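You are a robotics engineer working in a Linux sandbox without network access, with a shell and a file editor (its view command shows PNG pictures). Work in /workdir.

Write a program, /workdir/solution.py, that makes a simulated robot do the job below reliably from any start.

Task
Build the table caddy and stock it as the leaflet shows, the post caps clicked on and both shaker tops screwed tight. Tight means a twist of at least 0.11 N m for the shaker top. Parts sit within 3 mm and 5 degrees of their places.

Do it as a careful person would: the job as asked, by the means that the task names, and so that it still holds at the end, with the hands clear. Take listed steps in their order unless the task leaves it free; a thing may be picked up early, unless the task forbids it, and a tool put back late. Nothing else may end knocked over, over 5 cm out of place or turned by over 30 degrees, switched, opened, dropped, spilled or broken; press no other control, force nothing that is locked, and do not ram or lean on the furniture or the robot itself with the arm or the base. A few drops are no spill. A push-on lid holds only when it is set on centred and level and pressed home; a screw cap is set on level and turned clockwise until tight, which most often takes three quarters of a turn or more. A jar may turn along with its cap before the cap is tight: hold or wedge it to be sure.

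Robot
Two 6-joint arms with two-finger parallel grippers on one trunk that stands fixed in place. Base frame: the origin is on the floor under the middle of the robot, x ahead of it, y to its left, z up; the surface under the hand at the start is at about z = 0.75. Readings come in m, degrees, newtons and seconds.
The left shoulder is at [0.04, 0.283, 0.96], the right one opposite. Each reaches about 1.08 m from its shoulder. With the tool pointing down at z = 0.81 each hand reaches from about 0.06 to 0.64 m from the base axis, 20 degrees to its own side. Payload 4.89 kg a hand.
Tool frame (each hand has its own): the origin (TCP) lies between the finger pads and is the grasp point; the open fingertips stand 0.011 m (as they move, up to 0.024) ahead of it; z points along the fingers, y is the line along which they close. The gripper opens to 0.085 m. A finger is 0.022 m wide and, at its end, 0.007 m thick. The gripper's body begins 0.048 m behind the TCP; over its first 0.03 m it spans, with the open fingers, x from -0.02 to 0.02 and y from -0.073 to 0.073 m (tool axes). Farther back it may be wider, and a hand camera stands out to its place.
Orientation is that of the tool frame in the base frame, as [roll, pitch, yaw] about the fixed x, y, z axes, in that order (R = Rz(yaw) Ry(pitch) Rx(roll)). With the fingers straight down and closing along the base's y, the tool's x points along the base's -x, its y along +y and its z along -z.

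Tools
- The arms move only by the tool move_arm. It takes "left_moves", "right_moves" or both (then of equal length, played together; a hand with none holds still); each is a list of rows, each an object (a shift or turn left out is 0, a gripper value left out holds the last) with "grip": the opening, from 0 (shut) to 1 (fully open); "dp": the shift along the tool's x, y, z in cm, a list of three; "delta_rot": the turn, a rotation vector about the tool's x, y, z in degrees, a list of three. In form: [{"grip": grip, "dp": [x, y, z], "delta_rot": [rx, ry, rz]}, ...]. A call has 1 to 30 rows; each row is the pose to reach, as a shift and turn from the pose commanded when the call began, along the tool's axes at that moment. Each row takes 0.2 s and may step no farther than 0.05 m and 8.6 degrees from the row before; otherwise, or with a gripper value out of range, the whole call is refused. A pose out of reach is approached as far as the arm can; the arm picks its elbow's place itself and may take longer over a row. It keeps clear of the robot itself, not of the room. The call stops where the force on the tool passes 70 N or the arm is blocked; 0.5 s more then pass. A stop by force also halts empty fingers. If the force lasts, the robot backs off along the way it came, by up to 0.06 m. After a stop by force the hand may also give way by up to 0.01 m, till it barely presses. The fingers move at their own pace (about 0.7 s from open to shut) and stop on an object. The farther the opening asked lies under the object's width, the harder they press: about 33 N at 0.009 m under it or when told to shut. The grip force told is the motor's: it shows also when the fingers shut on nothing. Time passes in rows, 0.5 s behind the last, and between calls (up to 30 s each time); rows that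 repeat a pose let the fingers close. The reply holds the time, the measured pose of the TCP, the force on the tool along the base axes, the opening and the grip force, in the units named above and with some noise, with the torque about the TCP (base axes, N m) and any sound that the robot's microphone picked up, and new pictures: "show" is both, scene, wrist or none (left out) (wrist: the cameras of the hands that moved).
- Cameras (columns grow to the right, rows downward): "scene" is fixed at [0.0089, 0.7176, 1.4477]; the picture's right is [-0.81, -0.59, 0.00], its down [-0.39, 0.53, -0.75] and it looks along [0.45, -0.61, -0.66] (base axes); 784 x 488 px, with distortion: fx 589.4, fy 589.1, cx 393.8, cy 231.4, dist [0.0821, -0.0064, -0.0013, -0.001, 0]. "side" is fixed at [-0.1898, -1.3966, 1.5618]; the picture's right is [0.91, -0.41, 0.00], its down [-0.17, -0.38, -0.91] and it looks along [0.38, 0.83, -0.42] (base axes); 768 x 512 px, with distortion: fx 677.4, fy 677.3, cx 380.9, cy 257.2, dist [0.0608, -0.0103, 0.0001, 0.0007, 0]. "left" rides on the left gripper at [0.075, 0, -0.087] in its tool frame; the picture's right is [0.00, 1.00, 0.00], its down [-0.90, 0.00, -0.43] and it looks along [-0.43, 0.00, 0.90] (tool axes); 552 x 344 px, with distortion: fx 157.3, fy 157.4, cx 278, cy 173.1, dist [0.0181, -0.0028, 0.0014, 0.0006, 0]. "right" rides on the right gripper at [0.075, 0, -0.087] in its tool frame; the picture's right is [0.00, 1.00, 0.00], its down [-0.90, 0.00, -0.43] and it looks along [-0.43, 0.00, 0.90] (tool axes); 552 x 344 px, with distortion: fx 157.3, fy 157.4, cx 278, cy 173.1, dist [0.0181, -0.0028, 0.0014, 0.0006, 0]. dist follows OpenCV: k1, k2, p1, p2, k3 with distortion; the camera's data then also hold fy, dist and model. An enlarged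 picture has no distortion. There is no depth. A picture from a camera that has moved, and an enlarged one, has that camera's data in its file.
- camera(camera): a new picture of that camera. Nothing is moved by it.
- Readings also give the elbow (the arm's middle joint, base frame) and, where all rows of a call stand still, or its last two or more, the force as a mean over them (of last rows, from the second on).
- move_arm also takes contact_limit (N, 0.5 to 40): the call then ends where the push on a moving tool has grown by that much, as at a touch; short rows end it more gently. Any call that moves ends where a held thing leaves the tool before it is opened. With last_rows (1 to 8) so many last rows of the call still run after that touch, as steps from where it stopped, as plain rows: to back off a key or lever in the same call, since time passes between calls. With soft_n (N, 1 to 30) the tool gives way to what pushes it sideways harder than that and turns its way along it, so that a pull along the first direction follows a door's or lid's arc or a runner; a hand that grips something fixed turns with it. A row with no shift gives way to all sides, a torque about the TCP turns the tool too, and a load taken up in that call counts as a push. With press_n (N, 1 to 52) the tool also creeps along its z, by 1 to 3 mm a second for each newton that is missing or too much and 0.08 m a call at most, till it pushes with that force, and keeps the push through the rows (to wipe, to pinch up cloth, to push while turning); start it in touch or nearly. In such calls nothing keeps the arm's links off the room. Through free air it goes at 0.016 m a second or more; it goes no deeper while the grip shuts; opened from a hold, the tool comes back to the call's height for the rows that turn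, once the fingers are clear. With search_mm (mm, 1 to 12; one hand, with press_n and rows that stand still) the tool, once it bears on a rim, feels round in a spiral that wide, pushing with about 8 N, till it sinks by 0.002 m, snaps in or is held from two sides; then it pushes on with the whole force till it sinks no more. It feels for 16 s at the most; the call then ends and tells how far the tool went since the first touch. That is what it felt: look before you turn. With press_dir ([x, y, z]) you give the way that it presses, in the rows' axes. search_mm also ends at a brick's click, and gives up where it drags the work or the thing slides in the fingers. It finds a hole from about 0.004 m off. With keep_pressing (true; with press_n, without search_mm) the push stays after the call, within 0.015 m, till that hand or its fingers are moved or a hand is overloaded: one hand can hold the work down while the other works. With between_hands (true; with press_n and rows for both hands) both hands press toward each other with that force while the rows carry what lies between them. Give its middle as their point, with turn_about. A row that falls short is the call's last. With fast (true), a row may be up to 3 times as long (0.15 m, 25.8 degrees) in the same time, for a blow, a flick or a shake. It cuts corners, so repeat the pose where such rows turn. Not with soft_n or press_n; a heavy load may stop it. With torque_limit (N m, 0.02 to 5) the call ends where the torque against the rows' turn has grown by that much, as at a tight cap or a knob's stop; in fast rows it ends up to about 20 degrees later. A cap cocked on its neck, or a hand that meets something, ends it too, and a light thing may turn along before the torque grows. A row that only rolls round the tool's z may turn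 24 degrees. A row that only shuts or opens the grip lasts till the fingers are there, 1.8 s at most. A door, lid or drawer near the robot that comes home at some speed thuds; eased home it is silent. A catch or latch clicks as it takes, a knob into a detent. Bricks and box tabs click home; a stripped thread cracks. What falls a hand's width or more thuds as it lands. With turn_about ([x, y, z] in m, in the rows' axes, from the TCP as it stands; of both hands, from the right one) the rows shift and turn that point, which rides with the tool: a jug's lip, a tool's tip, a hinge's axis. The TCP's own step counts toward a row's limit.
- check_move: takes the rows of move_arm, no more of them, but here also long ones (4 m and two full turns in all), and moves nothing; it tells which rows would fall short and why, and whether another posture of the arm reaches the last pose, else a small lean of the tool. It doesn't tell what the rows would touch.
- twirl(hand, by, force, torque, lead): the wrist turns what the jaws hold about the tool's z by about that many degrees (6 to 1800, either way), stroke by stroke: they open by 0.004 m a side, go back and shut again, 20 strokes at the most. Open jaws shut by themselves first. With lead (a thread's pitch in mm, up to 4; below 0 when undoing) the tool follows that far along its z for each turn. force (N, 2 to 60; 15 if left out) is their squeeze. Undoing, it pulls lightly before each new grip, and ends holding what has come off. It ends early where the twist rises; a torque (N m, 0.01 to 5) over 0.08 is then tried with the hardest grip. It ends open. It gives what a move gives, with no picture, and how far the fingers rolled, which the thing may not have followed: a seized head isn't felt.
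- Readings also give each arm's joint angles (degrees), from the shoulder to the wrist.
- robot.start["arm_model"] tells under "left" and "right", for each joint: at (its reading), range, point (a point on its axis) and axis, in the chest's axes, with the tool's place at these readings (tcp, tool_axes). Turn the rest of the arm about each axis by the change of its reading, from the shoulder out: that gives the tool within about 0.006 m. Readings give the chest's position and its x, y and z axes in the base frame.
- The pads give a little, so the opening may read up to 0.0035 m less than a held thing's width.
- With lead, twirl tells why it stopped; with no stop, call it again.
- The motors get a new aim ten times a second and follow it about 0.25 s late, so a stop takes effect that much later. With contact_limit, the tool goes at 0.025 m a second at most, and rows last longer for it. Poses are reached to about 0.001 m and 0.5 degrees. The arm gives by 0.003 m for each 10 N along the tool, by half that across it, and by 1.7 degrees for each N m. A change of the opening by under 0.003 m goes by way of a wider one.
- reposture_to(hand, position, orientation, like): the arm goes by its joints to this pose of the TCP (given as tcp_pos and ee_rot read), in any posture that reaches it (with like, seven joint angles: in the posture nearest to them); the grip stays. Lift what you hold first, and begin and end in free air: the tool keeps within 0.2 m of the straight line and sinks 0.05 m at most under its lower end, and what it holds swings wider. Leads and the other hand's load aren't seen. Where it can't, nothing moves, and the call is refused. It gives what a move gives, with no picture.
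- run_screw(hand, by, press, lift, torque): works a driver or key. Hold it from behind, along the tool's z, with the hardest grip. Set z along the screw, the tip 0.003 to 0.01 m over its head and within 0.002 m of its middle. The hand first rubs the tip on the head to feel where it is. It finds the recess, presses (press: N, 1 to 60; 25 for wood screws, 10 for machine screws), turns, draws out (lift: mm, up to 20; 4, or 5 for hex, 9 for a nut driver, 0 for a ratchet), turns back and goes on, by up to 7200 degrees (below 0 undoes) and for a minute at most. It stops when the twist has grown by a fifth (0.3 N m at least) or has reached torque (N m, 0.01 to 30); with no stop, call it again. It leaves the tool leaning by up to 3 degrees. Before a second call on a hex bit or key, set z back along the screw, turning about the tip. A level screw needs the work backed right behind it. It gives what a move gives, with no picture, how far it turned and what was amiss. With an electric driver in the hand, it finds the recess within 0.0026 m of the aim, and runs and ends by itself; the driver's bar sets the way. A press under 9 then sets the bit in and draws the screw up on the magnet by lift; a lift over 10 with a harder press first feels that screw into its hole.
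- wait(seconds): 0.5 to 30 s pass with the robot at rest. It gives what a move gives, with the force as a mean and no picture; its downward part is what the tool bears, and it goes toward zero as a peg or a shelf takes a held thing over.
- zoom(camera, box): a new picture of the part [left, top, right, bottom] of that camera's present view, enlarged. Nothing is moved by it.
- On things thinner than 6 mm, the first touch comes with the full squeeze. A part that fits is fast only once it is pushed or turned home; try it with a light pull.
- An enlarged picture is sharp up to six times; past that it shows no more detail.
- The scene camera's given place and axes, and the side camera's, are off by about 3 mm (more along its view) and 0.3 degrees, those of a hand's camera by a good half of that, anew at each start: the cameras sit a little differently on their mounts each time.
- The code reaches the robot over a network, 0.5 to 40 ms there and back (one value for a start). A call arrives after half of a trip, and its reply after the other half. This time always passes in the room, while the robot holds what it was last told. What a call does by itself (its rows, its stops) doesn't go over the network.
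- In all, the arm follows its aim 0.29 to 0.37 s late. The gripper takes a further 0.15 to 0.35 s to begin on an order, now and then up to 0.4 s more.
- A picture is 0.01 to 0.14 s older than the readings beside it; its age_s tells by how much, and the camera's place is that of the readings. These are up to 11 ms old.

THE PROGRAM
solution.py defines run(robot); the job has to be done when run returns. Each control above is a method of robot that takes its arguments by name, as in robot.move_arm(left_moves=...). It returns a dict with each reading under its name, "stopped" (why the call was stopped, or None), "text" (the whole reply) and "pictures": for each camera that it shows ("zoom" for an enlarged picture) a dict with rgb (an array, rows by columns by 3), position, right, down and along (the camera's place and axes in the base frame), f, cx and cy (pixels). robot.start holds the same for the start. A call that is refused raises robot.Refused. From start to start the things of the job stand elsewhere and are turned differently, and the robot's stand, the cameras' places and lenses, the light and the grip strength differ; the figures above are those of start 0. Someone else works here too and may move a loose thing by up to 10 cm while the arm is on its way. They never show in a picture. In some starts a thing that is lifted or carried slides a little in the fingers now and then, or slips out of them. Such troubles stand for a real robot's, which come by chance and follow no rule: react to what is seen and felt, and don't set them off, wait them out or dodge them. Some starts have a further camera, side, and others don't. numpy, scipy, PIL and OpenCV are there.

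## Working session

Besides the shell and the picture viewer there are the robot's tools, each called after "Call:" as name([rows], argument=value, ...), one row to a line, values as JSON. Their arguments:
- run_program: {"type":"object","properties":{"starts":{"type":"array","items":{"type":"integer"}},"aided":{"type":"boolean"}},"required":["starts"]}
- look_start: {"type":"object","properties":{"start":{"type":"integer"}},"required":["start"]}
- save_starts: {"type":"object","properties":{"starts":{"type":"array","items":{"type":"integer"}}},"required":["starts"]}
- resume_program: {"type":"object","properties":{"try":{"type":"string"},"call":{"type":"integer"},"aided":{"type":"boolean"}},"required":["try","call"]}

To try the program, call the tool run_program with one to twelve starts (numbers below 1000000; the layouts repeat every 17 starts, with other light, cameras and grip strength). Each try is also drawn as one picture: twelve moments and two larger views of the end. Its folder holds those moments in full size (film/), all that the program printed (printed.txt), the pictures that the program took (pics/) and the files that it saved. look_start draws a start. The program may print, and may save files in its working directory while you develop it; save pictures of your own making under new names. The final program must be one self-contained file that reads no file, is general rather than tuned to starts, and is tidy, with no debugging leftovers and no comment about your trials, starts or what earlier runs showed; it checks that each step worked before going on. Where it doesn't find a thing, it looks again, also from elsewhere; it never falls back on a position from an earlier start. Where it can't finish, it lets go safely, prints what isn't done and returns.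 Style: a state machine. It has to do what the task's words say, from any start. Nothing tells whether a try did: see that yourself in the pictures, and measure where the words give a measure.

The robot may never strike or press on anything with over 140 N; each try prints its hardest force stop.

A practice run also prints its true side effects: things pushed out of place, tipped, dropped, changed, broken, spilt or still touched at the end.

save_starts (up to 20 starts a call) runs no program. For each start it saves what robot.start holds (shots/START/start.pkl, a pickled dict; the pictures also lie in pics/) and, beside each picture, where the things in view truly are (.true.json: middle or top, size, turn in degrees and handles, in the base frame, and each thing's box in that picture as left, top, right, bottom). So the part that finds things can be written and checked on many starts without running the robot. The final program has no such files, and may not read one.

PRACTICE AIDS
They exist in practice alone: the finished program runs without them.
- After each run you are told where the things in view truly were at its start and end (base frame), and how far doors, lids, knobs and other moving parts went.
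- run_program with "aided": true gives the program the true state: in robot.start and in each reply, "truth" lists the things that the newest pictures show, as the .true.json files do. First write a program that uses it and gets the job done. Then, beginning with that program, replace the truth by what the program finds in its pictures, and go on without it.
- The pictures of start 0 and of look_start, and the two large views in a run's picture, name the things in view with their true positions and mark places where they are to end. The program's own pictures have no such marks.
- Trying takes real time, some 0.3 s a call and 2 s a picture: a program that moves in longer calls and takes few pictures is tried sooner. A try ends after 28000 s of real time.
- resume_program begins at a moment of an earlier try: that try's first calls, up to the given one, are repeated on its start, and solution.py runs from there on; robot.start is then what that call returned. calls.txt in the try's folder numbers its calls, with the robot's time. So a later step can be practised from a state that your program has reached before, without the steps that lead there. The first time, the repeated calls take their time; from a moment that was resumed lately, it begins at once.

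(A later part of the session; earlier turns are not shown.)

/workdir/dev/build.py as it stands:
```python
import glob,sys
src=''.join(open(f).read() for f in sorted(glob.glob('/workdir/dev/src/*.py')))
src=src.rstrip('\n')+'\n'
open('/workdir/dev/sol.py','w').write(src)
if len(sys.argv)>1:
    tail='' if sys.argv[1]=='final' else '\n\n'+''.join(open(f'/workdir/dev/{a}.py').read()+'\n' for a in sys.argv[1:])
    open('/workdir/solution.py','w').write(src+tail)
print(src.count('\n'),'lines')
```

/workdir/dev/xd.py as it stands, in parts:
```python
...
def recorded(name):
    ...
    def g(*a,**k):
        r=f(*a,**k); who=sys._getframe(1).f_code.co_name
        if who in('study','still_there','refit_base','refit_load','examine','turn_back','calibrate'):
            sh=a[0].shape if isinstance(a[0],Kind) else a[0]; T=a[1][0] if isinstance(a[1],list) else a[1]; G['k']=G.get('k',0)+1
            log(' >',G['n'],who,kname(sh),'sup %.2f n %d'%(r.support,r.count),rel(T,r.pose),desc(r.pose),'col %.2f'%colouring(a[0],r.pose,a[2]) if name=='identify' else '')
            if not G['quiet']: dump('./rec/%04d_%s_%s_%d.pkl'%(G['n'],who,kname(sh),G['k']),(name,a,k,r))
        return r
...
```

```bash
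cd /workdir; cat dev/src/10_geom.py dev/src/20_shape.py dev/src/30_parts.py
```

```text
"""Build the table caddy and stock it as its leaflet shows.

The program is a state machine (class Job).  It finds every part by fitting a
model of it to pictures from the hand cameras, plans grasps and paths against a
model of the table, and checks each step by sight and touch before it goes on.
Lengths are in metres, except in the drawings of the shapes, which are in mm.
"""
import collections
import functools
import itertools
import math

import cv2
import numpy as np
from scipy import ndimage
from scipy.spatial import ConvexHull
from scipy.spatial.transform import Rotation

MM = 1e-3
X, Y, Z = np.eye(3)
TABLE = 0.75


class Trouble(Exception):
    """A step did not go as planned; the state machine decides what follows."""


# ------------------------------------------------------------------ geometry

def unit(v):
    v = np.asarray(v, float)
    return v / (np.linalg.norm(v, axis=-1, keepdims=True) + 1e-12)


def norm(v):
    return np.linalg.norm(v, axis=-1)


def pose(R=np.eye(3), p=(0, 0, 0)):
    """The 4 x 4 pose (or stack of poses) with axes R and origin p."""
    R, p = np.asarray(R, float), np.asarray(p, float)
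    T = np.zeros(np.broadcast_shapes(R.shape[:-2], p.shape[:-1]) + (4, 4))
    T[..., :3, :3], T[..., :3, 3], T[..., 3, 3] = R, p, 1
    return T


def shift(x=0.0, y=0.0, z=0.0):
    return pose(p=(x, y, z))


def rotation(rotvec):
    return Rotation.from_rotvec(rotvec).as_matrix()


def spin(axis, degrees):
    """A turn (or stack of turns) about an axis through the origin."""
    return pose(rotation(np.radians(degrees)[..., None] * np.asarray(axis, float)))


def inv(T):
    R = np.swapaxes(T[..., :3, :3], -1, -2)
    return pose(R, -(R @ T[..., :3, 3:])[..., 0])


def apply(T, points):
    """Points (N x 3) carried by a pose, or by each of a stack of poses."""
    return np.asarray(points) @ np.swapaxes(T[..., :3, :3], -1, -2) + T[..., None, :3, 3]


def at(T, point):
    return T[..., :3, :3] @ np.asarray(point, float) + T[..., :3, 3]


def moved(T, by):
    """The pose shifted along the axes that it is given in."""
    return pose(T[..., :3, :3], T[..., :3, 3] + by)


def turned(T, rotvec, about):
    """The pose turned (radians) about a point."""
    R = rotation(rotvec)
    return pose(R @ T[..., :3, :3], (R @ (T[..., :3, 3] - about)[..., None])[..., 0] + about)


def trued(T):
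    """The pose without the rounding errors that its axes have gathered."""
    return frame(T[:3, 1], T[:3, 2], T[:3, 3])


def turn_between(A, B):
    """The rotation vector (radians) that takes the axes of A to those of B."""
    return Rotation.from_matrix(B[..., :3, :3] @ np.swapaxes(A[..., :3, :3], -1, -2)).as_rotvec()


def angle_between(A, B):
    return np.degrees(norm(turn_between(A, B)))


def blend(A, B, share):
    share = np.asarray(share, float)[..., None]
    return pose(rotation(share * turn_between(A, B)) @ A[:3, :3], A[:3, 3] + share * (B[:3, 3] - A[:3, 3]))


def swing(a, b):
    """The shortest rotation vector that takes direction a to direction b."""
    axis = np.cross(a, b)
    return unit(axis) * np.arctan2(norm(axis), np.sum(a * b, -1))[..., None]


def tilt(T):
    return np.degrees(np.arccos(np.clip(T[..., 2, 2], -1, 1)))


def heading(T):
    return math.degrees(math.atan2(T[1, 0], T[0, 0]))


def frame(y, z, origin):
    x, z = unit(np.cross(y, z)), unit(z)
    return pose(np.stack([x, np.cross(z, x), z], -1), origin)


DOWN = pose(np.diag([-1.0, 1.0, -1.0]))


# -------------------------------------------------------------------- shapes

class Shape:
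    """A rigid body: solids for hiding and collision, edge samples for fitting.

    An edge sample is a point on the core line of a rounded edge, with the
    edge's direction, the normals of its two faces and its radius."""

    def __init__(self, spacing=4.0):
        self.spacing, self.solids, self._samples = spacing, [], []

    def edge(self, start, end, a, b, radius=0.3):
        start, end, a, b = (np.array(v, float) for v in (start, end, a, b))
        count = max(2, int(norm(end - start) / self.spacing))
        for share in np.arange(1, count + 1) / (count + 1):
            core = start + share * (end - start) - radius * (a + b) / (1 + a @ b)
            self._samples.append([*core * MM, *unit(end - start), *a, *b, radius * MM])

    def rim(self, centre, r, a, b, radius=0.3, arc=(0, 360)):
        """A circular edge; a and b are the normals of its faces as (outward, upward)."""
        count = max(2, int(math.radians(arc[1] - arc[0]) * r / self.spacing))
        for R in spin(Z, arc[0] + (np.arange(count) + 0.5) / count * (arc[1] - arc[0]))[:, :3, :3]:
            na, nb = R @ unit([a[0], 0, a[1]]), R @ unit([b[0], 0, b[1]])
            core = np.array(centre) + r * R[:, 0] - radius * (na + nb) / (1 + na @ nb)
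            self._samples.append([*core * MM, *R[:, 1], *na, *nb, radius * MM])

    def solid(self, low, high, corner=0.0):
        """A box whose upright edges are rounded by corner."""
        low, high = np.minimum(low, high) * MM, np.maximum(low, high) * MM
        self.solids.append(((low + high) / 2, (high - low) / 2, corner * MM))

    def block(self, low, high, corner=0.3, radius=0.3, ends=(-1, 1)):
        """A solid with its edges: the upright ones, and the rims at the given ends."""
        self.solid(low, high, corner if corner > 1 else 0)
        low, high = np.minimum(low, high).astype(float), np.maximum(low, high).astype(float)
        middle, half = (low + high) / 2, (high - low) / 2
        for k, (a, b) in enumerate([(X, Y), (Y, -X), (-X, -Y), (-Y, X)]):
            upright = middle + (a + b) * half
            self.edge(upright - half * Z, upright + half * Z, a, b, corner)
            for end in ends:
                side, reach = middle + (a + end * Z) * half, b * (half - corner)
                if norm(reach) > 0.5:
                    self.edge(side - reach, side + reach, a, end * Z, radius)
                if corner > 1:
                    self.rim(upright - corner * (a + b) + end * half * Z, corner, (1, 0), (0, end),
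                             radius, (90 * k, 90 * k + 90))

    def cylinder(self, r, bottom, top, radius=0.3, ends=(-1, 1), x=0.0, y=0.0):
        self.block((x - r, y - r, bottom), (x + r, y + r, top), r, radius, ends)

    def plate(self, outline, thickness, radius=0.4):
        """The edges of a board with this anticlockwise outline in x and z."""
        points = np.array([(x, 0, z) for x, z in outline], float)
        normals = np.cross(Y, unit(np.roll(points, -1, 0) - points))
        for k, start in enumerate(points):
            for side in (-Y, Y):
                self.edge(start + side * thickness / 2, points[(k + 1) % len(points)] + side * thickness / 2,
                          normals[k], side, radius)
            if np.cross(normals[k - 1], normals[k])[1] < -0.9:
                self.edge(start - Y * thickness / 2, start + Y * thickness / 2, normals[k - 1], normals[k], radius)

    def add(self, other, offset):
        offset = np.array(offset) * MM
        self._samples += [[*(sample[:3] + offset), *sample[3:]] for sample in other._samples]
        self.solids += [(centre + offset, half, corner) for centre, half, corner in other.solids]

    def finish(self):
        samples = np.array(self._samples)
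        self.core, self.along, self.a, self.b = (samples[:, k:k + 3] for k in (0, 3, 6, 9))
        self.radius, self.outward = samples[:, 12], unit(self.a + self.b)
        self.skin = self.core + self.radius[:, None] * self.outward
        self.low = np.min([centre - half for centre, half, _ in self.solids], 0)
        self.high = np.max([centre + half for centre, half, _ in self.solids], 0)
        self.middle, self.reach = (self.low + self.high) / 2, norm(self.high - self.low) / 2
        self.hull = self.skin[ConvexHull(self.skin).vertices]
        self.probes = np.vstack([self._frame_of(*solid) for solid in self.solids]).astype(np.float32)
        return self

    def _frame_of(self, centre, half, corner):
        """Points along the twelve edges of a solid."""
        lines = [np.linspace(-h, h, 2 + int(2 * h / MM / max(4, self.spacing))) for h in half]
        points = np.vstack([np.stack(np.meshgrid(*(line if j == k else line[[0, -1]] for j, line in enumerate(lines))), -1).reshape(-1, 3)
                            for k in range(3)])
        inner = np.clip(points[:, :2], corner - half[:2], half[:2] - corner)
        points[:, :2] = inner + corner * unit(points[:, :2] - inner)
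        return centre + points

    def distance(self, points):
        """The signed distance of points (in the shape's frame) from its solids."""
        best = np.full(points.shape[:-1], np.inf, np.float32)
        for centre, half, corner in self.solids:
            x, y, z = (np.abs(points[..., k] - np.float32(centre[k])) - np.float32(half[k] - corner * (k < 2))
                       for k in range(3))
            side = np.hypot(np.maximum(x, 0), np.maximum(y, 0)) + np.minimum(np.maximum(x, y), 0) - np.float32(corner)
            best = np.minimum(best, np.hypot(np.maximum(side, 0), np.maximum(z, 0)) + np.minimum(np.maximum(side, z), 0))
        return best

    def nearest(self, points, limit):
        """For each set of points, its least distance from the solids, up to a limit."""
        near = np.all((points > self.low - limit) & (points < self.high + limit), -1)
        distances = np.full(near.shape, limit, np.float32)
        distances[near] = self.distance(points[near])
        return np.minimum(distances.min(-1), limit)

    def gap(self, other, poses, limit):
        """The gap to another shape at each of its poses in this one's frame, up to a limit."""
        gaps, back = np.full(len(poses), limit), inv(poses)
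        near = (self.distance(at(poses, other.middle)) < other.reach + limit) & (other.distance(at(back, self.middle)) < self.reach + limit)
        if near.any():
            gaps[near] = np.minimum(self.nearest(apply(poses[near].astype(np.float32), other.probes), limit),
                                    other.nearest(apply(back[near].astype(np.float32), self.probes), limit))
        return gaps

    def hides(self, eye, points):
        """Which of the points the solids hide from the eye."""
        hidden = np.zeros(len(points), bool)
        ray = eye - points
        ray = np.where(np.abs(ray) < 1e-9, 1e-9, ray)
        for centre, half, corner in self.solids:
            start, half = points - centre, half - 0.2 * MM
            first, second = (-half - start) / ray, (half - start) / ray
            enter, leave = np.minimum(first, second).max(1), np.maximum(first, second).min(1)
            if corner:
                r = math.hypot(half[0] - corner, half[1] - corner) + corner - 0.3 * MM
                a, b = np.sum(ray[:, :2] ** 2, 1), np.sum(start[:, :2] * ray[:, :2], 1)
                root = np.sqrt(np.maximum(b * b - a * (np.sum(start[:, :2] ** 2, 1) - r * r), 0))
                enter, leave = np.maximum(enter, (-b - root) / a), np.minimum(leave, (-b + root) / a)
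            hidden |= np.maximum(enter, 0) < np.minimum(leave, 1)
        return hidden

    def contour(self, eye):
        """Edge points as the eye sees them, their normals, which show, and which are outline."""
        sight = eye - self.core
        front_a, front_b = (np.sum(n * sight, 1) > self.radius for n in (self.a, self.b))
        grazing = unit(np.cross(self.along, sight))
        grazing *= np.sign(np.sum(grazing * self.outward, 1))[:, None]
        outline = front_a != front_b
        normals = np.where(outline[:, None], grazing, self.outward)
        points = self.core + self.radius[:, None] * normals
        return points, normals, outline | (front_a & front_b & (self.radius < 2.5 * MM)), outline



# ------------------------------------------------------------ the kit's parts

POST = (114, 54.5)
FLOOR, WALL, STUD = 18, 73, 81
SHOULDER, TIGHT, NECK = 64.3, 66.2, 78
CORNERS = list(itertools.product((-1, 1), repeat=2))


def base_shape():
    shape = Shape()
    shape.block((-125, -65.8, 0), (125, 65.8, FLOOR), corner=1, radius=1, ends=(1,))
    for a, b in CORNERS:
        for u0, v0, u1, v1 in [(-4.25, -4.25, 9, 9), (-9, 3, -4.25, 9), (3, -9, 9, -4.25), (-9, -9, -3, -3)]:
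            shape.block((a * (POST[0] + u0), b * (POST[1] + v0), FLOOR), (a * (POST[0] + u1), b * (POST[1] + v1), WALL), ends=(1,))
        shape.cylinder(3.45, WALL, STUD, radius=1.9, ends=(1,), x=a * POST[0], y=b * POST[1])
    return shape.finish()


def board_shape(right_half):
    """A board from the right half of its outline, which runs from the foot to the top."""
    shape = Shape()
    shape.plate(right_half + [(-x, z) for x, z in reversed(right_half)], 5)
    shape.solid((-max(right_half)[0], -2.5, 0), (max(right_half)[0], 2.5, 55))
    return shape


def handle_shape():
    shape = board_shape([(111, 0), (111, 27.5), (117, 27.5), (117, 0), (127, 0), (127, 55), (61.5, 55), (61.5, 27.5),
                         (55.5, 27.5), (55.5, 55), (47.5, 55), (47.5, 135), (32.5, 150)])
    shape.plate([(-35, 112), (-35, 136), (35, 136), (35, 112)], 5)
    shape.solid((-47.5, -2.5, 55), (47.5, 2.5, 139))
    shape.solid((-39, -2.5, 139), (39, 2.5, 150))
    return shape.finish()


def pot_shape(neck, top, bore=None):
    shape = Shape(3)
    shape.block((-20.4, -20.4, 0), (20.4, 20.4, SHOULDER), corner=5.8, radius=0.7)
    if top > NECK:
        shape.rim((0, 0, SHOULDER), bore, (-1, 0), (0, 1))
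        shape.solid((-neck, -neck, SHOULDER), (neck, neck, top), neck)
    else:
        shape.cylinder(neck, SHOULDER, top, radius=0.4 if bore else 1.4, ends=(1,))
        if bore:
            shape.rim((0, 0, top), bore, (-1, 0), (0, 1))
    return shape.finish()


def lid_shape(r, side, crown, top, bore, crease):
    """A cylinder, bored from below, that tapers to a flat crown."""
    shape, slope = Shape(2), (top - side, r - crown)
    shape.cylinder(r, 0, side, ends=(-1,))
    shape.rim((0, 0, 0), bore, (-1, 0), (0, -1))
    shape.rim((0, 0, side), r, (1, 0), slope)
    shape.rim((0, 0, top), crown, slope, (0, 1), radius=crease)
    shape.solid((-crown, -crown, side), (crown, crown, top), crown)
    return shape.finish()


def shaker_shape():
    """A pot with its top screwed on."""
    shape = Shape(3)
    shape.block((-20.4, -20.4, 0), (20.4, 20.4, SHOULDER), corner=5.8, radius=0.7)
    shape.add(TOP.shape, (0, 0, TIGHT))
    return shape.finish()


def box_shape(length, width, height, radius=0.5, spacing=5):
    shape = Shape(spacing)
    shape.block((-length / 2, -width / 2, 0), (length / 2, width / 2, height), corner=radius, radius=radius)
    return shape.finish()


def rack_shape(boards):
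    """The rack with its cheeks; with boards, as it looks when full."""
    shape = Shape(6)
    shape.block((-129.5, -108.5, 0), (129.5, 108.5, 8), ends=(1,))
    for kind, x, y in RACK:
        if boards:
            shape.add(kind.shape, (x, y, 8))
        else:
            for side in (-1, 1):
                shape.solid((x - 34, y + side * 3.5, 8), (x + 34, y + side * 10, 21))
    return shape.finish()


class Kind:
    """A kind of thing: its shape, its colour, and the size of the blob that it makes from above.

    A colour is given by the middle and width of log(red / green) and log(blue / green), and by bounds
    on the log brightness, all taken relative to the room."""

    def __init__(self, name, shape, colour, blob, tint=0.5, flips=()):
        self.name, self.shape, self.colour, self.blob, self.tint = name, shape, colour, blob * MM, tint
        self.flips = np.array([turned(np.eye(4), np.radians(flip), shape.middle) for flip in [0 * Z, *flips]])
        inside = np.random.default_rng(0).uniform(shape.low, shape.high, (20000, 3))
        self.inside = inside[shape.distance(inside) < -1.5 * MM][:40]
        self.sparse, gaps = [], np.ones(len(shape.skin))
        while len(self.sparse) < 110:
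            self.sparse.append(gaps.argmax())
            gaps = np.minimum(gaps, norm(shape.skin - shape.skin[gaps.argmax()]))

    def righted(self, T):
        """Of the poses that look the same as T, the most upright."""
        return T @ self.flips[np.argmin(tilt(T @ self.flips).round())]


WALNUT, OAK = (0.25, 0.08, -0.14, 0.1, -9, 9), (0.21, 0.08, -0.34, 0.1, -9, 9)
SLATE = (-0.1, 0.05, 0.12, 0.06, -9, 9)
BASE = Kind("base", base_shape(), WALNUT, 60)
MAT = Kind("mat", box_shape(258, 258, 8, spacing=8), SLATE, 90)
LONG = Kind("long board", board_shape([(109.5, 0), (109.5, 55)]).finish(), OAK, 30, flips=[180 * Y])
END = Kind("end board", board_shape([(50, 0), (50, 55), (3, 55), (3, 27.5)]).finish(), OAK, 25)
HANDLE = Kind("handle", handle_shape(), OAK, 40)
DIVIDER = Kind("divider", board_shape([(3, 27.5), (3, 0), (51.5, 0), (51.5, 55)]).finish(), WALNUT, 25)
CAP = Kind("post cap", lid_shape(12, 10.8, 8.3, 14.5, 3.7, 2.6), (0.2, 0.12, -0.9, 0.3, -9, 9), 8)
TOP = Kind("shaker top", lid_shape(17.5, 13.2, 14.55, 16.3, 14, 0.3), (-0.02, 0.06, 0.06, 0.08, 0.15, 9), 10)
SALT = Kind("salt pot", pot_shape(13.1, NECK, 10.8), (0, 0.05, 0.03, 0.06, 0.2, 9), 15)
PEPPER = Kind("pepper pot", pot_shape(13.1, NECK, 10.8), (0, 0.12, 0.05, 0.12, -9, -0.1), 15, tint=0.2)
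SHAKER = Kind("shaker", shaker_shape(), SALT.colour, 15)
CHILLI = Kind("chilli pot", pot_shape(16.7, 76.7), (0.72, 0.3, -0.02, 0.14, -9, 9), 15)
PICKS = Kind("toothpick pot", pot_shape(13, 80, 15), (-0.4, 0.15, 0.33, 0.13, -9, 9), 15)
WAD = Kind("napkin wad", box_shape(104, 38, 104), (0.04, 0.04, -0.05, 0.05, 0.1, 9), 22, flips=[90 * Y, 180 * Y, 270 * Y])
CARTON = Kind("sugar carton", box_shape(101.8, 38.9, 67.5), (-0.49, 0.13, -0.35, 0.13, -9, 9), 22, flips=[180 * Y])
RACK = [(DIVIDER, -68, -86), (DIVIDER, 68, -86), (END, -68, -43), (END, 68, -43), (LONG, 0, 0), (LONG, 0, 43), (HANDLE, 0, 86)]
EMPTY_RACK = Kind("rack", rack_shape(False), SLATE, 70)
FULL_RACK = Kind("rack", rack_shape(True), (0.22, 0.08, -0.3, 0.14, -9, 9), 70)
FULL_RACK.inside = np.vstack([kind.inside[:8] + np.array([x, y, 8]) * MM for kind, x, y in RACK])
FLAT, POTS, LIDS = (BASE, MAT, EMPTY_RACK, FULL_RACK), (SALT, PEPPER, CHILLI, PICKS, SHAKER), (CAP, TOP)
BOARDS, PACKS = (LONG, END, HANDLE, DIVIDER), (WAD, CARTON)


def seat(x, y, z=FLOOR, yaw=0):
    return shift(x * MM, y * MM, z * MM) @ spin(Z, yaw)


# The leaflet's steps; each lists its parts with their seats in the frame of the base.
STEPS = [
    [(LONG, seat(0, b * POST[1])) for b in (1, -1)],
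    [(END, seat(a * POST[0], 0, yaw=90)) for a in (1, -1)],
    [(HANDLE, seat(0, 0))],
    [(DIVIDER, seat(a * 58.5, 0, yaw=90)) for a in (1, -1)],
    [(CAP, seat(a * POST[0], b * POST[1], WALL)) for a, b in CORNERS],
    [(kind, seat(a * 84.4, b * 25.6)) for kind, (a, b) in zip((SALT, CHILLI, PEPPER, PICKS), CORNERS)],
    [(TOP, seat(a * 84.4, -25.6, FLOOR + TIGHT)) for a in (-1, 1)],
    [(CARTON, seat(0, -27.25)), (WAD, seat(0, 27.25))]]
```

```bash
cd /workdir; python3 - <<'E'
import sys; sys.path.insert(0,'dev')
s=open('dev/xd.py').read()
s=s.replace("T=a[1][0] if isinstance(a[1],list) else a[1];","T=a[1][0] if np.ndim(a[1])==3 else a[1];")
open('dev/xd.py','w').write(s)
E
python3 dev/build.py xd; cat dev/src/50_arm.py dev/src/60_world.py
```

```text
2094 lines

# ---------------------------------------------------------------------- arms

OPEN = 0.085
LIMB = 0.065


def fingertip(width):
    """How far the fingertips stand ahead of the TCP at this opening."""
    return np.sqrt(0.0575 ** 2 - (0.037 - (0.0854 - width) / 2) ** 2) - 0.033


@functools.cache
def finger_shape(opening):
    """The two fingers at an opening in whole millimetres."""
    shape, inner, tip = Shape(), opening / 2, fingertip(opening * MM) / MM
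    for side in (-1, 1):
        for half, thick, near, far in [(11, 7.5, 0, 5), (11, 10.5, 5, 7.5), (11, 13.5, 7.5, 37), (14, 18, 37, 40.5), (15.5, 34, 40.5, 58)]:
            shape.block((-half, side * inner, tip - near), (half, side * (inner + thick), tip - far))
        shape.block((-19.5, side * (inner - 3), tip - 44), (19.5, side * (inner + 14), -50))
        shape.block((-11.5, side * inner, tip - 58), (11.5, side * min(inner + 44, 73), -55))
    return shape.finish()


def palm_shape():
    """The gripper's body, with the camera and its bracket."""
    shape = Shape(8)
    for low, high in [((-20, -50, -48), (20, 50, -100)), ((-11.5, -73, -55), (11.5, 73, -95)), ((-57, -17, -85), (-31, 17, -125)),
                      ((62, -15, -85), (98, 15, -118)), ((30, -10, -100), (80, 10, -150))]:
        shape.block(low, high)
    shape.cylinder(39, -230, -88)
    return shape.finish()


PALM = palm_shape()


def hand(width):
    """The hand at an opening, as (shape, pose in the tool frame) pairs."""
    return [(finger_shape(int(round(width / MM))), np.eye(4)), (PALM, np.eye(4))]


class Arm:
    """One arm: its kinematics, and moves along paths given in the base frame."""

    LIMITS = np.array([(-120, 120), (-38, 100), (18, 156), (-50, 255), (28, 152), (-170, 170)])
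    SCATTER = np.diag([1.0 * MM] * 3 + [0.0026] * 3) ** 2

    def __init__(self, link, name):
        self.link, self.name, self.side = link, name, 1 if name == "left" else -1
        model = link.readings["arm_model"][name]
        points, axis = np.array(model["point"]) + link.readings["chest position"], np.array(model["axis"][1])
        self.shoulder = points[0]
        self.upper, self.fore = (norm(np.cross(points[b] - points[a], axis)) for a, b in ((1, 3), (3, 4)))
        self.offset = (points[5] - points[0]) @ axis
        self.knuckle = norm((points[6] - points[5])[:2])
        self.tool = points[5, 2] - link.readings[name + "_tcp_pos"][2]
        self.aim, self.doubt = self.tcp, 0.1 * self.SCATTER
        self.rest = moved(DOWN, (0.42, 0.3 * self.side, 1.1))
        self.parking = moved(DOWN, (0.38, 0.55 * self.side, 1.1))
        self.camera = Camera()
        self.load = None

    def reading(self, what):
        return np.array(self.link.readings[f"{self.name}_{what}"], float)

    @property
    def tcp(self):
        return pose(Rotation.from_euler("xyz", self.reading("ee_rot"), degrees=True).as_matrix(), self.reading("tcp_pos"))

    @property
    def width(self):
        return float(self.reading("gripper_width"))

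    @property
    def force(self):
        return self.reading("contact_force")

    @property
    def moment(self):
        return self.reading("moment")

    @property
    def parked(self):
        return norm((self.aim - self.parking)[:3, 3]) < 0.02

    def posture(self, T):
        """Joint angles (degrees) for tool poses, and the bends of the arm from shoulder to wrist."""
        z = T[..., :3, 2]
        wrist = T[..., :3, 3] - self.tool * z
        out = wrist - self.shoulder
        swivel = np.arctan2(out[..., 1], out[..., 0]) - np.arcsin(np.clip(self.offset / norm(out[..., :2]), -1, 1))
        ahead = np.stack([np.cos(swivel), np.sin(swivel), 0 * swivel], -1)
        across = np.cross(Z, ahead)
        link = unit(np.cross(z, across))
        r, h = np.sum((out - self.knuckle * link) * ahead, -1), (out - self.knuckle * link)[..., 2]
        bend = np.arccos(np.clip((r * r + h * h - self.upper ** 2 - self.fore ** 2) / (2 * self.upper * self.fore), -1, 1))
        lean = np.arctan2(r, h) - np.arctan2(self.fore * np.sin(bend), self.upper + self.fore * np.cos(bend))
        pitch = lean + bend + np.arctan2(link[..., 2], np.sum(link * ahead, -1))
        splay = math.pi / 2 + self.side * np.arcsin(np.clip(np.sum(z * across, -1), -1, 1))
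        back = -T[..., :3, 0]
        roll = self.side * np.arctan2(-np.sum(np.cross(link, back) * z, -1), np.sum(link * back, -1))
        elbow = self.shoulder + self.upper * (np.sin(lean)[..., None] * ahead + np.cos(lean)[..., None] * Z)
        inner = wrist - self.knuckle * link
        aside = self.offset * across
        chain = np.stack([self.shoulder + aside, elbow + aside, elbow, inner - aside, inner, wrist], -2)
        return np.degrees(np.stack([-self.side * swivel, lean, bend, pitch, splay, roll], -1)), chain

    def slack(self, T):
        """Degrees to the nearest joint limit; below 0 where a pose is out of reach or near the trunk."""
        joints, chain = self.posture(T)
        slack = np.minimum(joints - self.LIMITS[:, 0], self.LIMITS[:, 1] - joints).min(-1)
        wrist = chain[..., 4:, :]
        return np.where(np.all(wrist[..., 0] > np.where(wrist[..., 2] < 1.1, 0.165, 0.11), -1), slack, -1)

    def limbs(self, T):
        """The centres of spheres of radius LIMB that cover the arm from shoulder to wrist."""
        chain, marks = self.posture(T)[1], np.r_[np.linspace(0, 1, 7), 1.5, np.linspace(2, 3, 7), 3.5, 4, 4.5, 5]
        first = np.minimum(marks.astype(int), 4)
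        return chain[..., first, :] + (marks - first)[:, None] * (chain[..., first + 1, :] - chain[..., first, :])

    def body(self, width=None):
        """The hand and what it holds, as (shape, pose in the tool frame) pairs."""
        return hand(self.width if width is None else width) + ([(self.load.kind.shape, self.load.held)] if self.load else [])

    def arc(self, A, B):
        """Poses along the straight line from A to B, turning the way that the wrist allows."""
        ends = self.posture(np.stack([A, B]))[0][:, 5]
        tip = swing(A[:3, 2], B[:3, 2])
        count = 1 + int(max(norm(B[:3, 3] - A[:3, 3]) / 0.015, abs(ends[1] - ends[0]) / 4, norm(tip) / 0.05))
        share = np.arange(1, count + 1)[:, None] / count
        path = pose(rotation(share * tip) @ A[:3, :3], A[:3, 3] + share * (B[:3, 3] - A[:3, 3]))
        roll = ends[0] + share[:, 0] * (ends[1] - ends[0])
        return path @ spin(Z, self.side * (self.posture(path)[0][:, 5] - roll))

    def _rows(self, path, step):
        """The poses of a path, respaced to rows of at most step metres and 8 degrees."""
        path = np.concatenate([[self.aim], path])
        cost = np.maximum(norm(np.diff(path[:, :3, 3], axis=0)) / step, angle_between(path[:-1], path[1:]) / 8)
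        marks = np.concatenate([[0], np.cumsum(cost + 1e-9)])
        places = np.interp(np.linspace(0, marks[-1], 1 + math.ceil(marks[-1]))[1:], marks, np.arange(len(path)))
        starts = np.minimum(places.astype(int), len(path) - 2)
        return [blend(path[k], path[k + 1], place - k) for k, place in zip(starts, places)]

    def row(self, T):
        local = inv(self.aim) @ T
        return {"dp": list(local[:3, 3] * 100), "delta_rot": list(np.degrees(turn_between(np.eye(4), local)))}

    def play(self, poses, width=None, **options):
        """One row for each pose.  Tells whether the move ran to its end."""
        while poses:
            count = max(1, np.argmax(np.append(angle_between(self.aim, np.array(poses[:30])) > 170, True)))
            part, poses, before = poses[:count], poses[count:], self.aim
            rows = [self.row(T) for T in part]
            if width is not None:
                rows[0]["grip"] = float(np.clip(width / OPEN, 0, 1))
            reply = self.link.call("move_arm", **{self.name + "_moves": rows}, **options)
            self.aim = trued(part[-1])
            pressing = "press_n" in options
            short = not pressing and (norm((self.tcp - self.aim)[:3, 3]) > 0.012 or angle_between(self.tcp, self.aim) > 4)
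            if reply["stopped"] or pressing or short:
                self.aim, self.doubt = self.tcp, self.SCATTER
            elif norm((self.aim - before)[:3, 3]) > 0.015 and norm(self.force) < 4:
                self._track((self.aim - before)[:3, 3])
            if self.load:
                self.load.pose = self.tcp @ self.load.held
                if self.width < self.load.grasp.width - 4 * MM:
                    raise Trouble(f"the {self.drop().kind.name} slipped out of the fingers")
            if reply["stopped"] or short:
                return False
        return True

    def _track(self, way):
        """Rows count from the commanded pose, which no reading gives: a Kalman filter follows it by where the tool arrives."""
        carry = np.eye(6)
        carry[:3, 3:] = np.cross(way, np.eye(3))
        doubt = carry @ self.doubt @ carry.T + 0.01 * self.SCATTER
        gain = doubt @ np.linalg.inv(doubt + self.SCATTER)
        error = gain @ np.r_[(self.tcp - self.aim)[:3, 3], turn_between(self.aim, self.tcp)]
        self.aim, self.doubt = moved(turned(self.aim, error[3:], self.aim[:3, 3]), error[:3]), doubt - gain @ doubt

    def follow(self, *legs, width=None, step=0.045, rest=1, **options):
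        """Move along the legs (poses, or stacks of poses), with a short pause between them."""
        poses, start = [], self.aim
        for leg in legs:
            poses += poses[-1:] + self._rows(np.reshape(leg, (-1, 4, 4)), step)
            self.aim = poses[-1]
        self.aim = start
        return self.play(poses + poses[-1:] * rest, width, **options)

    def ease(self, goal, limit, step=0.004):
        """Move straight to a pose, stopping at a touch.  Gives the distance by which that fell short."""
        return 0.0 if self.follow(goal, step=step, rest=0, contact_limit=limit) else norm((self.tcp - goal)[:3, 3])

    def inch(self, T, rows=3):
        """A small step, with a steady reading at its end.  The joints stick, so the next step makes up for part of the miss."""
        self.play([T] * rows)
        self.aim, self.doubt = blend(self.aim, self.tcp, 0.45), self.SCATTER

    def sink_to(self, goal):
        """Come down to a pose slowly and exactly.  Tells whether the way was free."""
        if self.ease(moved(goal, 3.3 * MM * Z), 4):
            return False
        for above, rows in ((2.2, 1), (1.1, 1), (0, 3)):
            self.inch(moved(goal, above * MM * Z), rows)
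        return True

    def grip(self, width):
        self.play([self.aim], width)
        return self.width

    def drop(self):
        """Note that the hand no longer holds its load."""
        part, self.load = self.load, None
        part.sure = False
        return part


class Link:
    """The calls to the robot, with the newest readings and what was heard."""

    def __init__(self, robot):
        self.robot, self.readings, self.heard = robot, dict(robot.start), []

    def call(self, name, **arguments):
        reply = getattr(self.robot, name)(**arguments)
        self.readings.update(reply)
        self.heard += [line for line in reply["text"].splitlines() if line.startswith("heard")]
        return reply



# ------------------------------------------------------- the model of the table

class Part:
    """A thing on the table: where it is believed to be, whether that is sure, how it is held, and on which seat it sits."""

    def __init__(self, kind, T):
        self.kind, self.pose, self.sure, self.grasp, self.seat, self.failures = kind, T, False, None, None, 0

    @property
    def loose(self):
        return self.seat is None and self.kind not in FLAT

    @property
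    def held(self):
        return inv(self.grasp.tool)

    @property
    def middle(self):
        return at(self.pose, self.kind.shape.middle)

    @property
    def hull(self):
        return apply(self.pose, self.kind.shape.hull)

    def gap(self, other, limit):
        return self.kind.shape.gap(other.kind.shape, (inv(self.pose) @ other.pose)[None], limit)[0]


def footprint(points, margin):
    """The cells of GRID that lie under the points' convex hull, grown by a margin (or shrunk, if that is negative)."""
    mask = np.zeros(GRID.shape[:2], np.uint8)
    cv2.fillConvexPoly(mask, cv2.convexHull(np.column_stack(cells(points)[::-1]).astype(np.int32)), 1)
    outside, inside = (cv2.distanceTransform(image, cv2.DIST_L2, 5) * CELL for image in (1 - mask, mask))
    return outside - inside <= margin


class World:
    """The parts, the clutter around them and the two arms; it tells how much room a move has."""

    LAYERS = 84

    def __init__(self, arms):
        self.arms, self.parts, self.heights, self.clutter = arms, [], np.zeros(GRID.shape[:2]), None
        self.note_relief()

    def other(self, arm):
        return self.arms[arm is self.arms[0]]

    def shapes(self, *ignore):
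        return [(part.kind.shape, part.pose) for part in self.parts if part not in ignore]

    def note_relief(self, heights=np.nan):
        """Whatever rises from the table is clutter, unless a known part accounts for it."""
        self.heights = np.where(np.isnan(heights), self.heights, heights)
        clutter = self.heights.copy()
        for part in self.parts:
            if part.kind is not MAT:
                own = footprint(part.hull, 0.02) & (self.heights < part.hull[:, 2].max() - TABLE + 0.03)
                clutter[own] = 0
                self.heights[own & part.sure] = 0
        clutter = ndimage.grey_opening(np.where(clutter > 0.018, clutter, 0), 3)
        if not np.array_equal(clutter, self.clutter):
            leaflet = np.maximum.accumulate((clutter > 0.15) & (GRID[..., 0] > 0.62))
            filled = np.arange(self.LAYERS) * CELL < np.maximum(clutter, 0.25 * leaflet)[..., None]
            filled[0, 0, 0] = True
            self.clutter, self.room = clutter, (ndimage.distance_transform_edt(~filled) * CELL - CELL / 2).astype(np.float32)

    def free_spots(self, part):
        """Level places with room all round for the part, those that suit both arms first."""
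        radius, levels = norm(part.kind.shape.high[:2]), np.zeros(GRID.shape[:2])
        table = np.vstack([thing.hull for thing in self.parts if thing.kind in FLAT])
        free = footprint(table, -radius - 0.01) & (self.room[..., 0] > radius + 0.03)
        for thing in self.parts:
            if thing.kind is MAT:
                inside = footprint(thing.hull, -radius - 0.004)
                free &= inside | ~footprint(thing.hull, radius + 0.008)
                levels[inside] = MAT.shape.high[2]
            elif thing is not part:
                free &= ~footprint(thing.hull, radius + 0.02)
        spots = (GRID + levels[..., None] * Z)[::5, ::5][free[::5, ::5]]
        return spots[np.argsort(norm(spots - (0.44, 0, TABLE)))]

    def room_at(self, points):
        """The distance of points from the table and the clutter."""
        above = points[..., 2] - TABLE
        layer = np.clip(np.round(above / CELL).astype(int), 0, self.LAYERS - 1)
        return np.minimum(above, self.room[(*cells(points), layer)] + np.maximum(above - self.LAYERS * CELL, 0))

    def gap(self, body, poses, ignore=(), limit=0.03):
        """For each tool pose, the least gap between the body and the things on the table, up to a limit."""
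        gaps = np.full(len(poses), limit)
        for shape, offset in body:
            placed = poses @ offset
            gaps = np.minimum(gaps, self.room_at(apply(placed, np.vstack([shape.probes[::5], shape.hull]))).min(-1))
            for obstacle, T in self.shapes(*ignore):
                gaps = np.minimum(gaps, obstacle.gap(shape, inv(T) @ placed, limit))
        return gaps

    def elbow_room(self, arm, body, poses, other_pose=None, limit=0.04):
        """For each tool pose, the least gap to the other arm, and from this arm's limbs to the clutter."""
        other = self.other(arm)
        there = other.aim if other_pose is None else other_pose
        mine, theirs = arm.limbs(poses), other.limbs(there)
        gaps = np.minimum(norm(mine[:, :, None] - theirs).min((1, 2)) - 2 * LIMB, self.room_at(mine).min(1) - LIMB)
        for shape, offset in body:
            gaps = np.minimum(gaps, shape.nearest(apply(inv(poses @ offset), theirs), LIMB + limit) - LIMB)
        for obstacle, T in other.body():
            gaps = np.minimum(gaps, obstacle.nearest((mine - (there @ T)[:3, 3]) @ (there @ T)[:3, :3], LIMB + limit) - LIMB)
            for shape, offset in body:
                gaps = np.minimum(gaps, obstacle.gap(shape, inv(there @ T) @ poses @ offset, limit))
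        return gaps

    def route(self, arm, goal, width=None):
        """Legs that take the arm to the goal: up, across clear of everything, and down.  None if there is no way."""
        start, body, loads = arm.aim, arm.body(max(arm.width, width or 0)), [a.load for a in self.arms]
        ends = np.minimum(self.gap(body, np.stack([start, goal]), loads), self.elbow_room(arm, body, np.stack([start, goal])))
        if ends[1] < 3 * MM:
            return None
        for margin, detour in itertools.product((0.028, 0.012), (False, True)):
            for height in [0, *np.arange(0.88, 1.2, 0.04)]:
                up, over = (moved(T, Z * max(height - T[2, 3], 0)) for T in (start, goal))
                vias = [pose(arm.rest[:3, :3], [*arm.rest[:2, 3], max(up[2, 3], over[2, 3])])] * detour
                across = [arm.arc(A, B) for A, B in itertools.pairwise([up, *vias, over])]
                legs = [(arm.arc(start, up), min(ends[0], margin) - 2 * MM), (np.concatenate(across), margin),
                        (arm.arc(over, goal), min(ends[1], margin) - 2 * MM)]
                if (all(arm.slack(leg).min() > min(0, arm.slack(start)) - 0.01 for leg, _ in legs)
                        and all(self.gap(body, leg, loads).min() > least for leg, least in legs)
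                        and all(self.elbow_room(arm, body, leg).min() > least for leg, least in legs)):
                    return [legs[0][0]] * int(up[2, 3] > start[2, 3]) + across + [legs[2][0]] * int(over[2, 3] > goal[2, 3])
        return None
```

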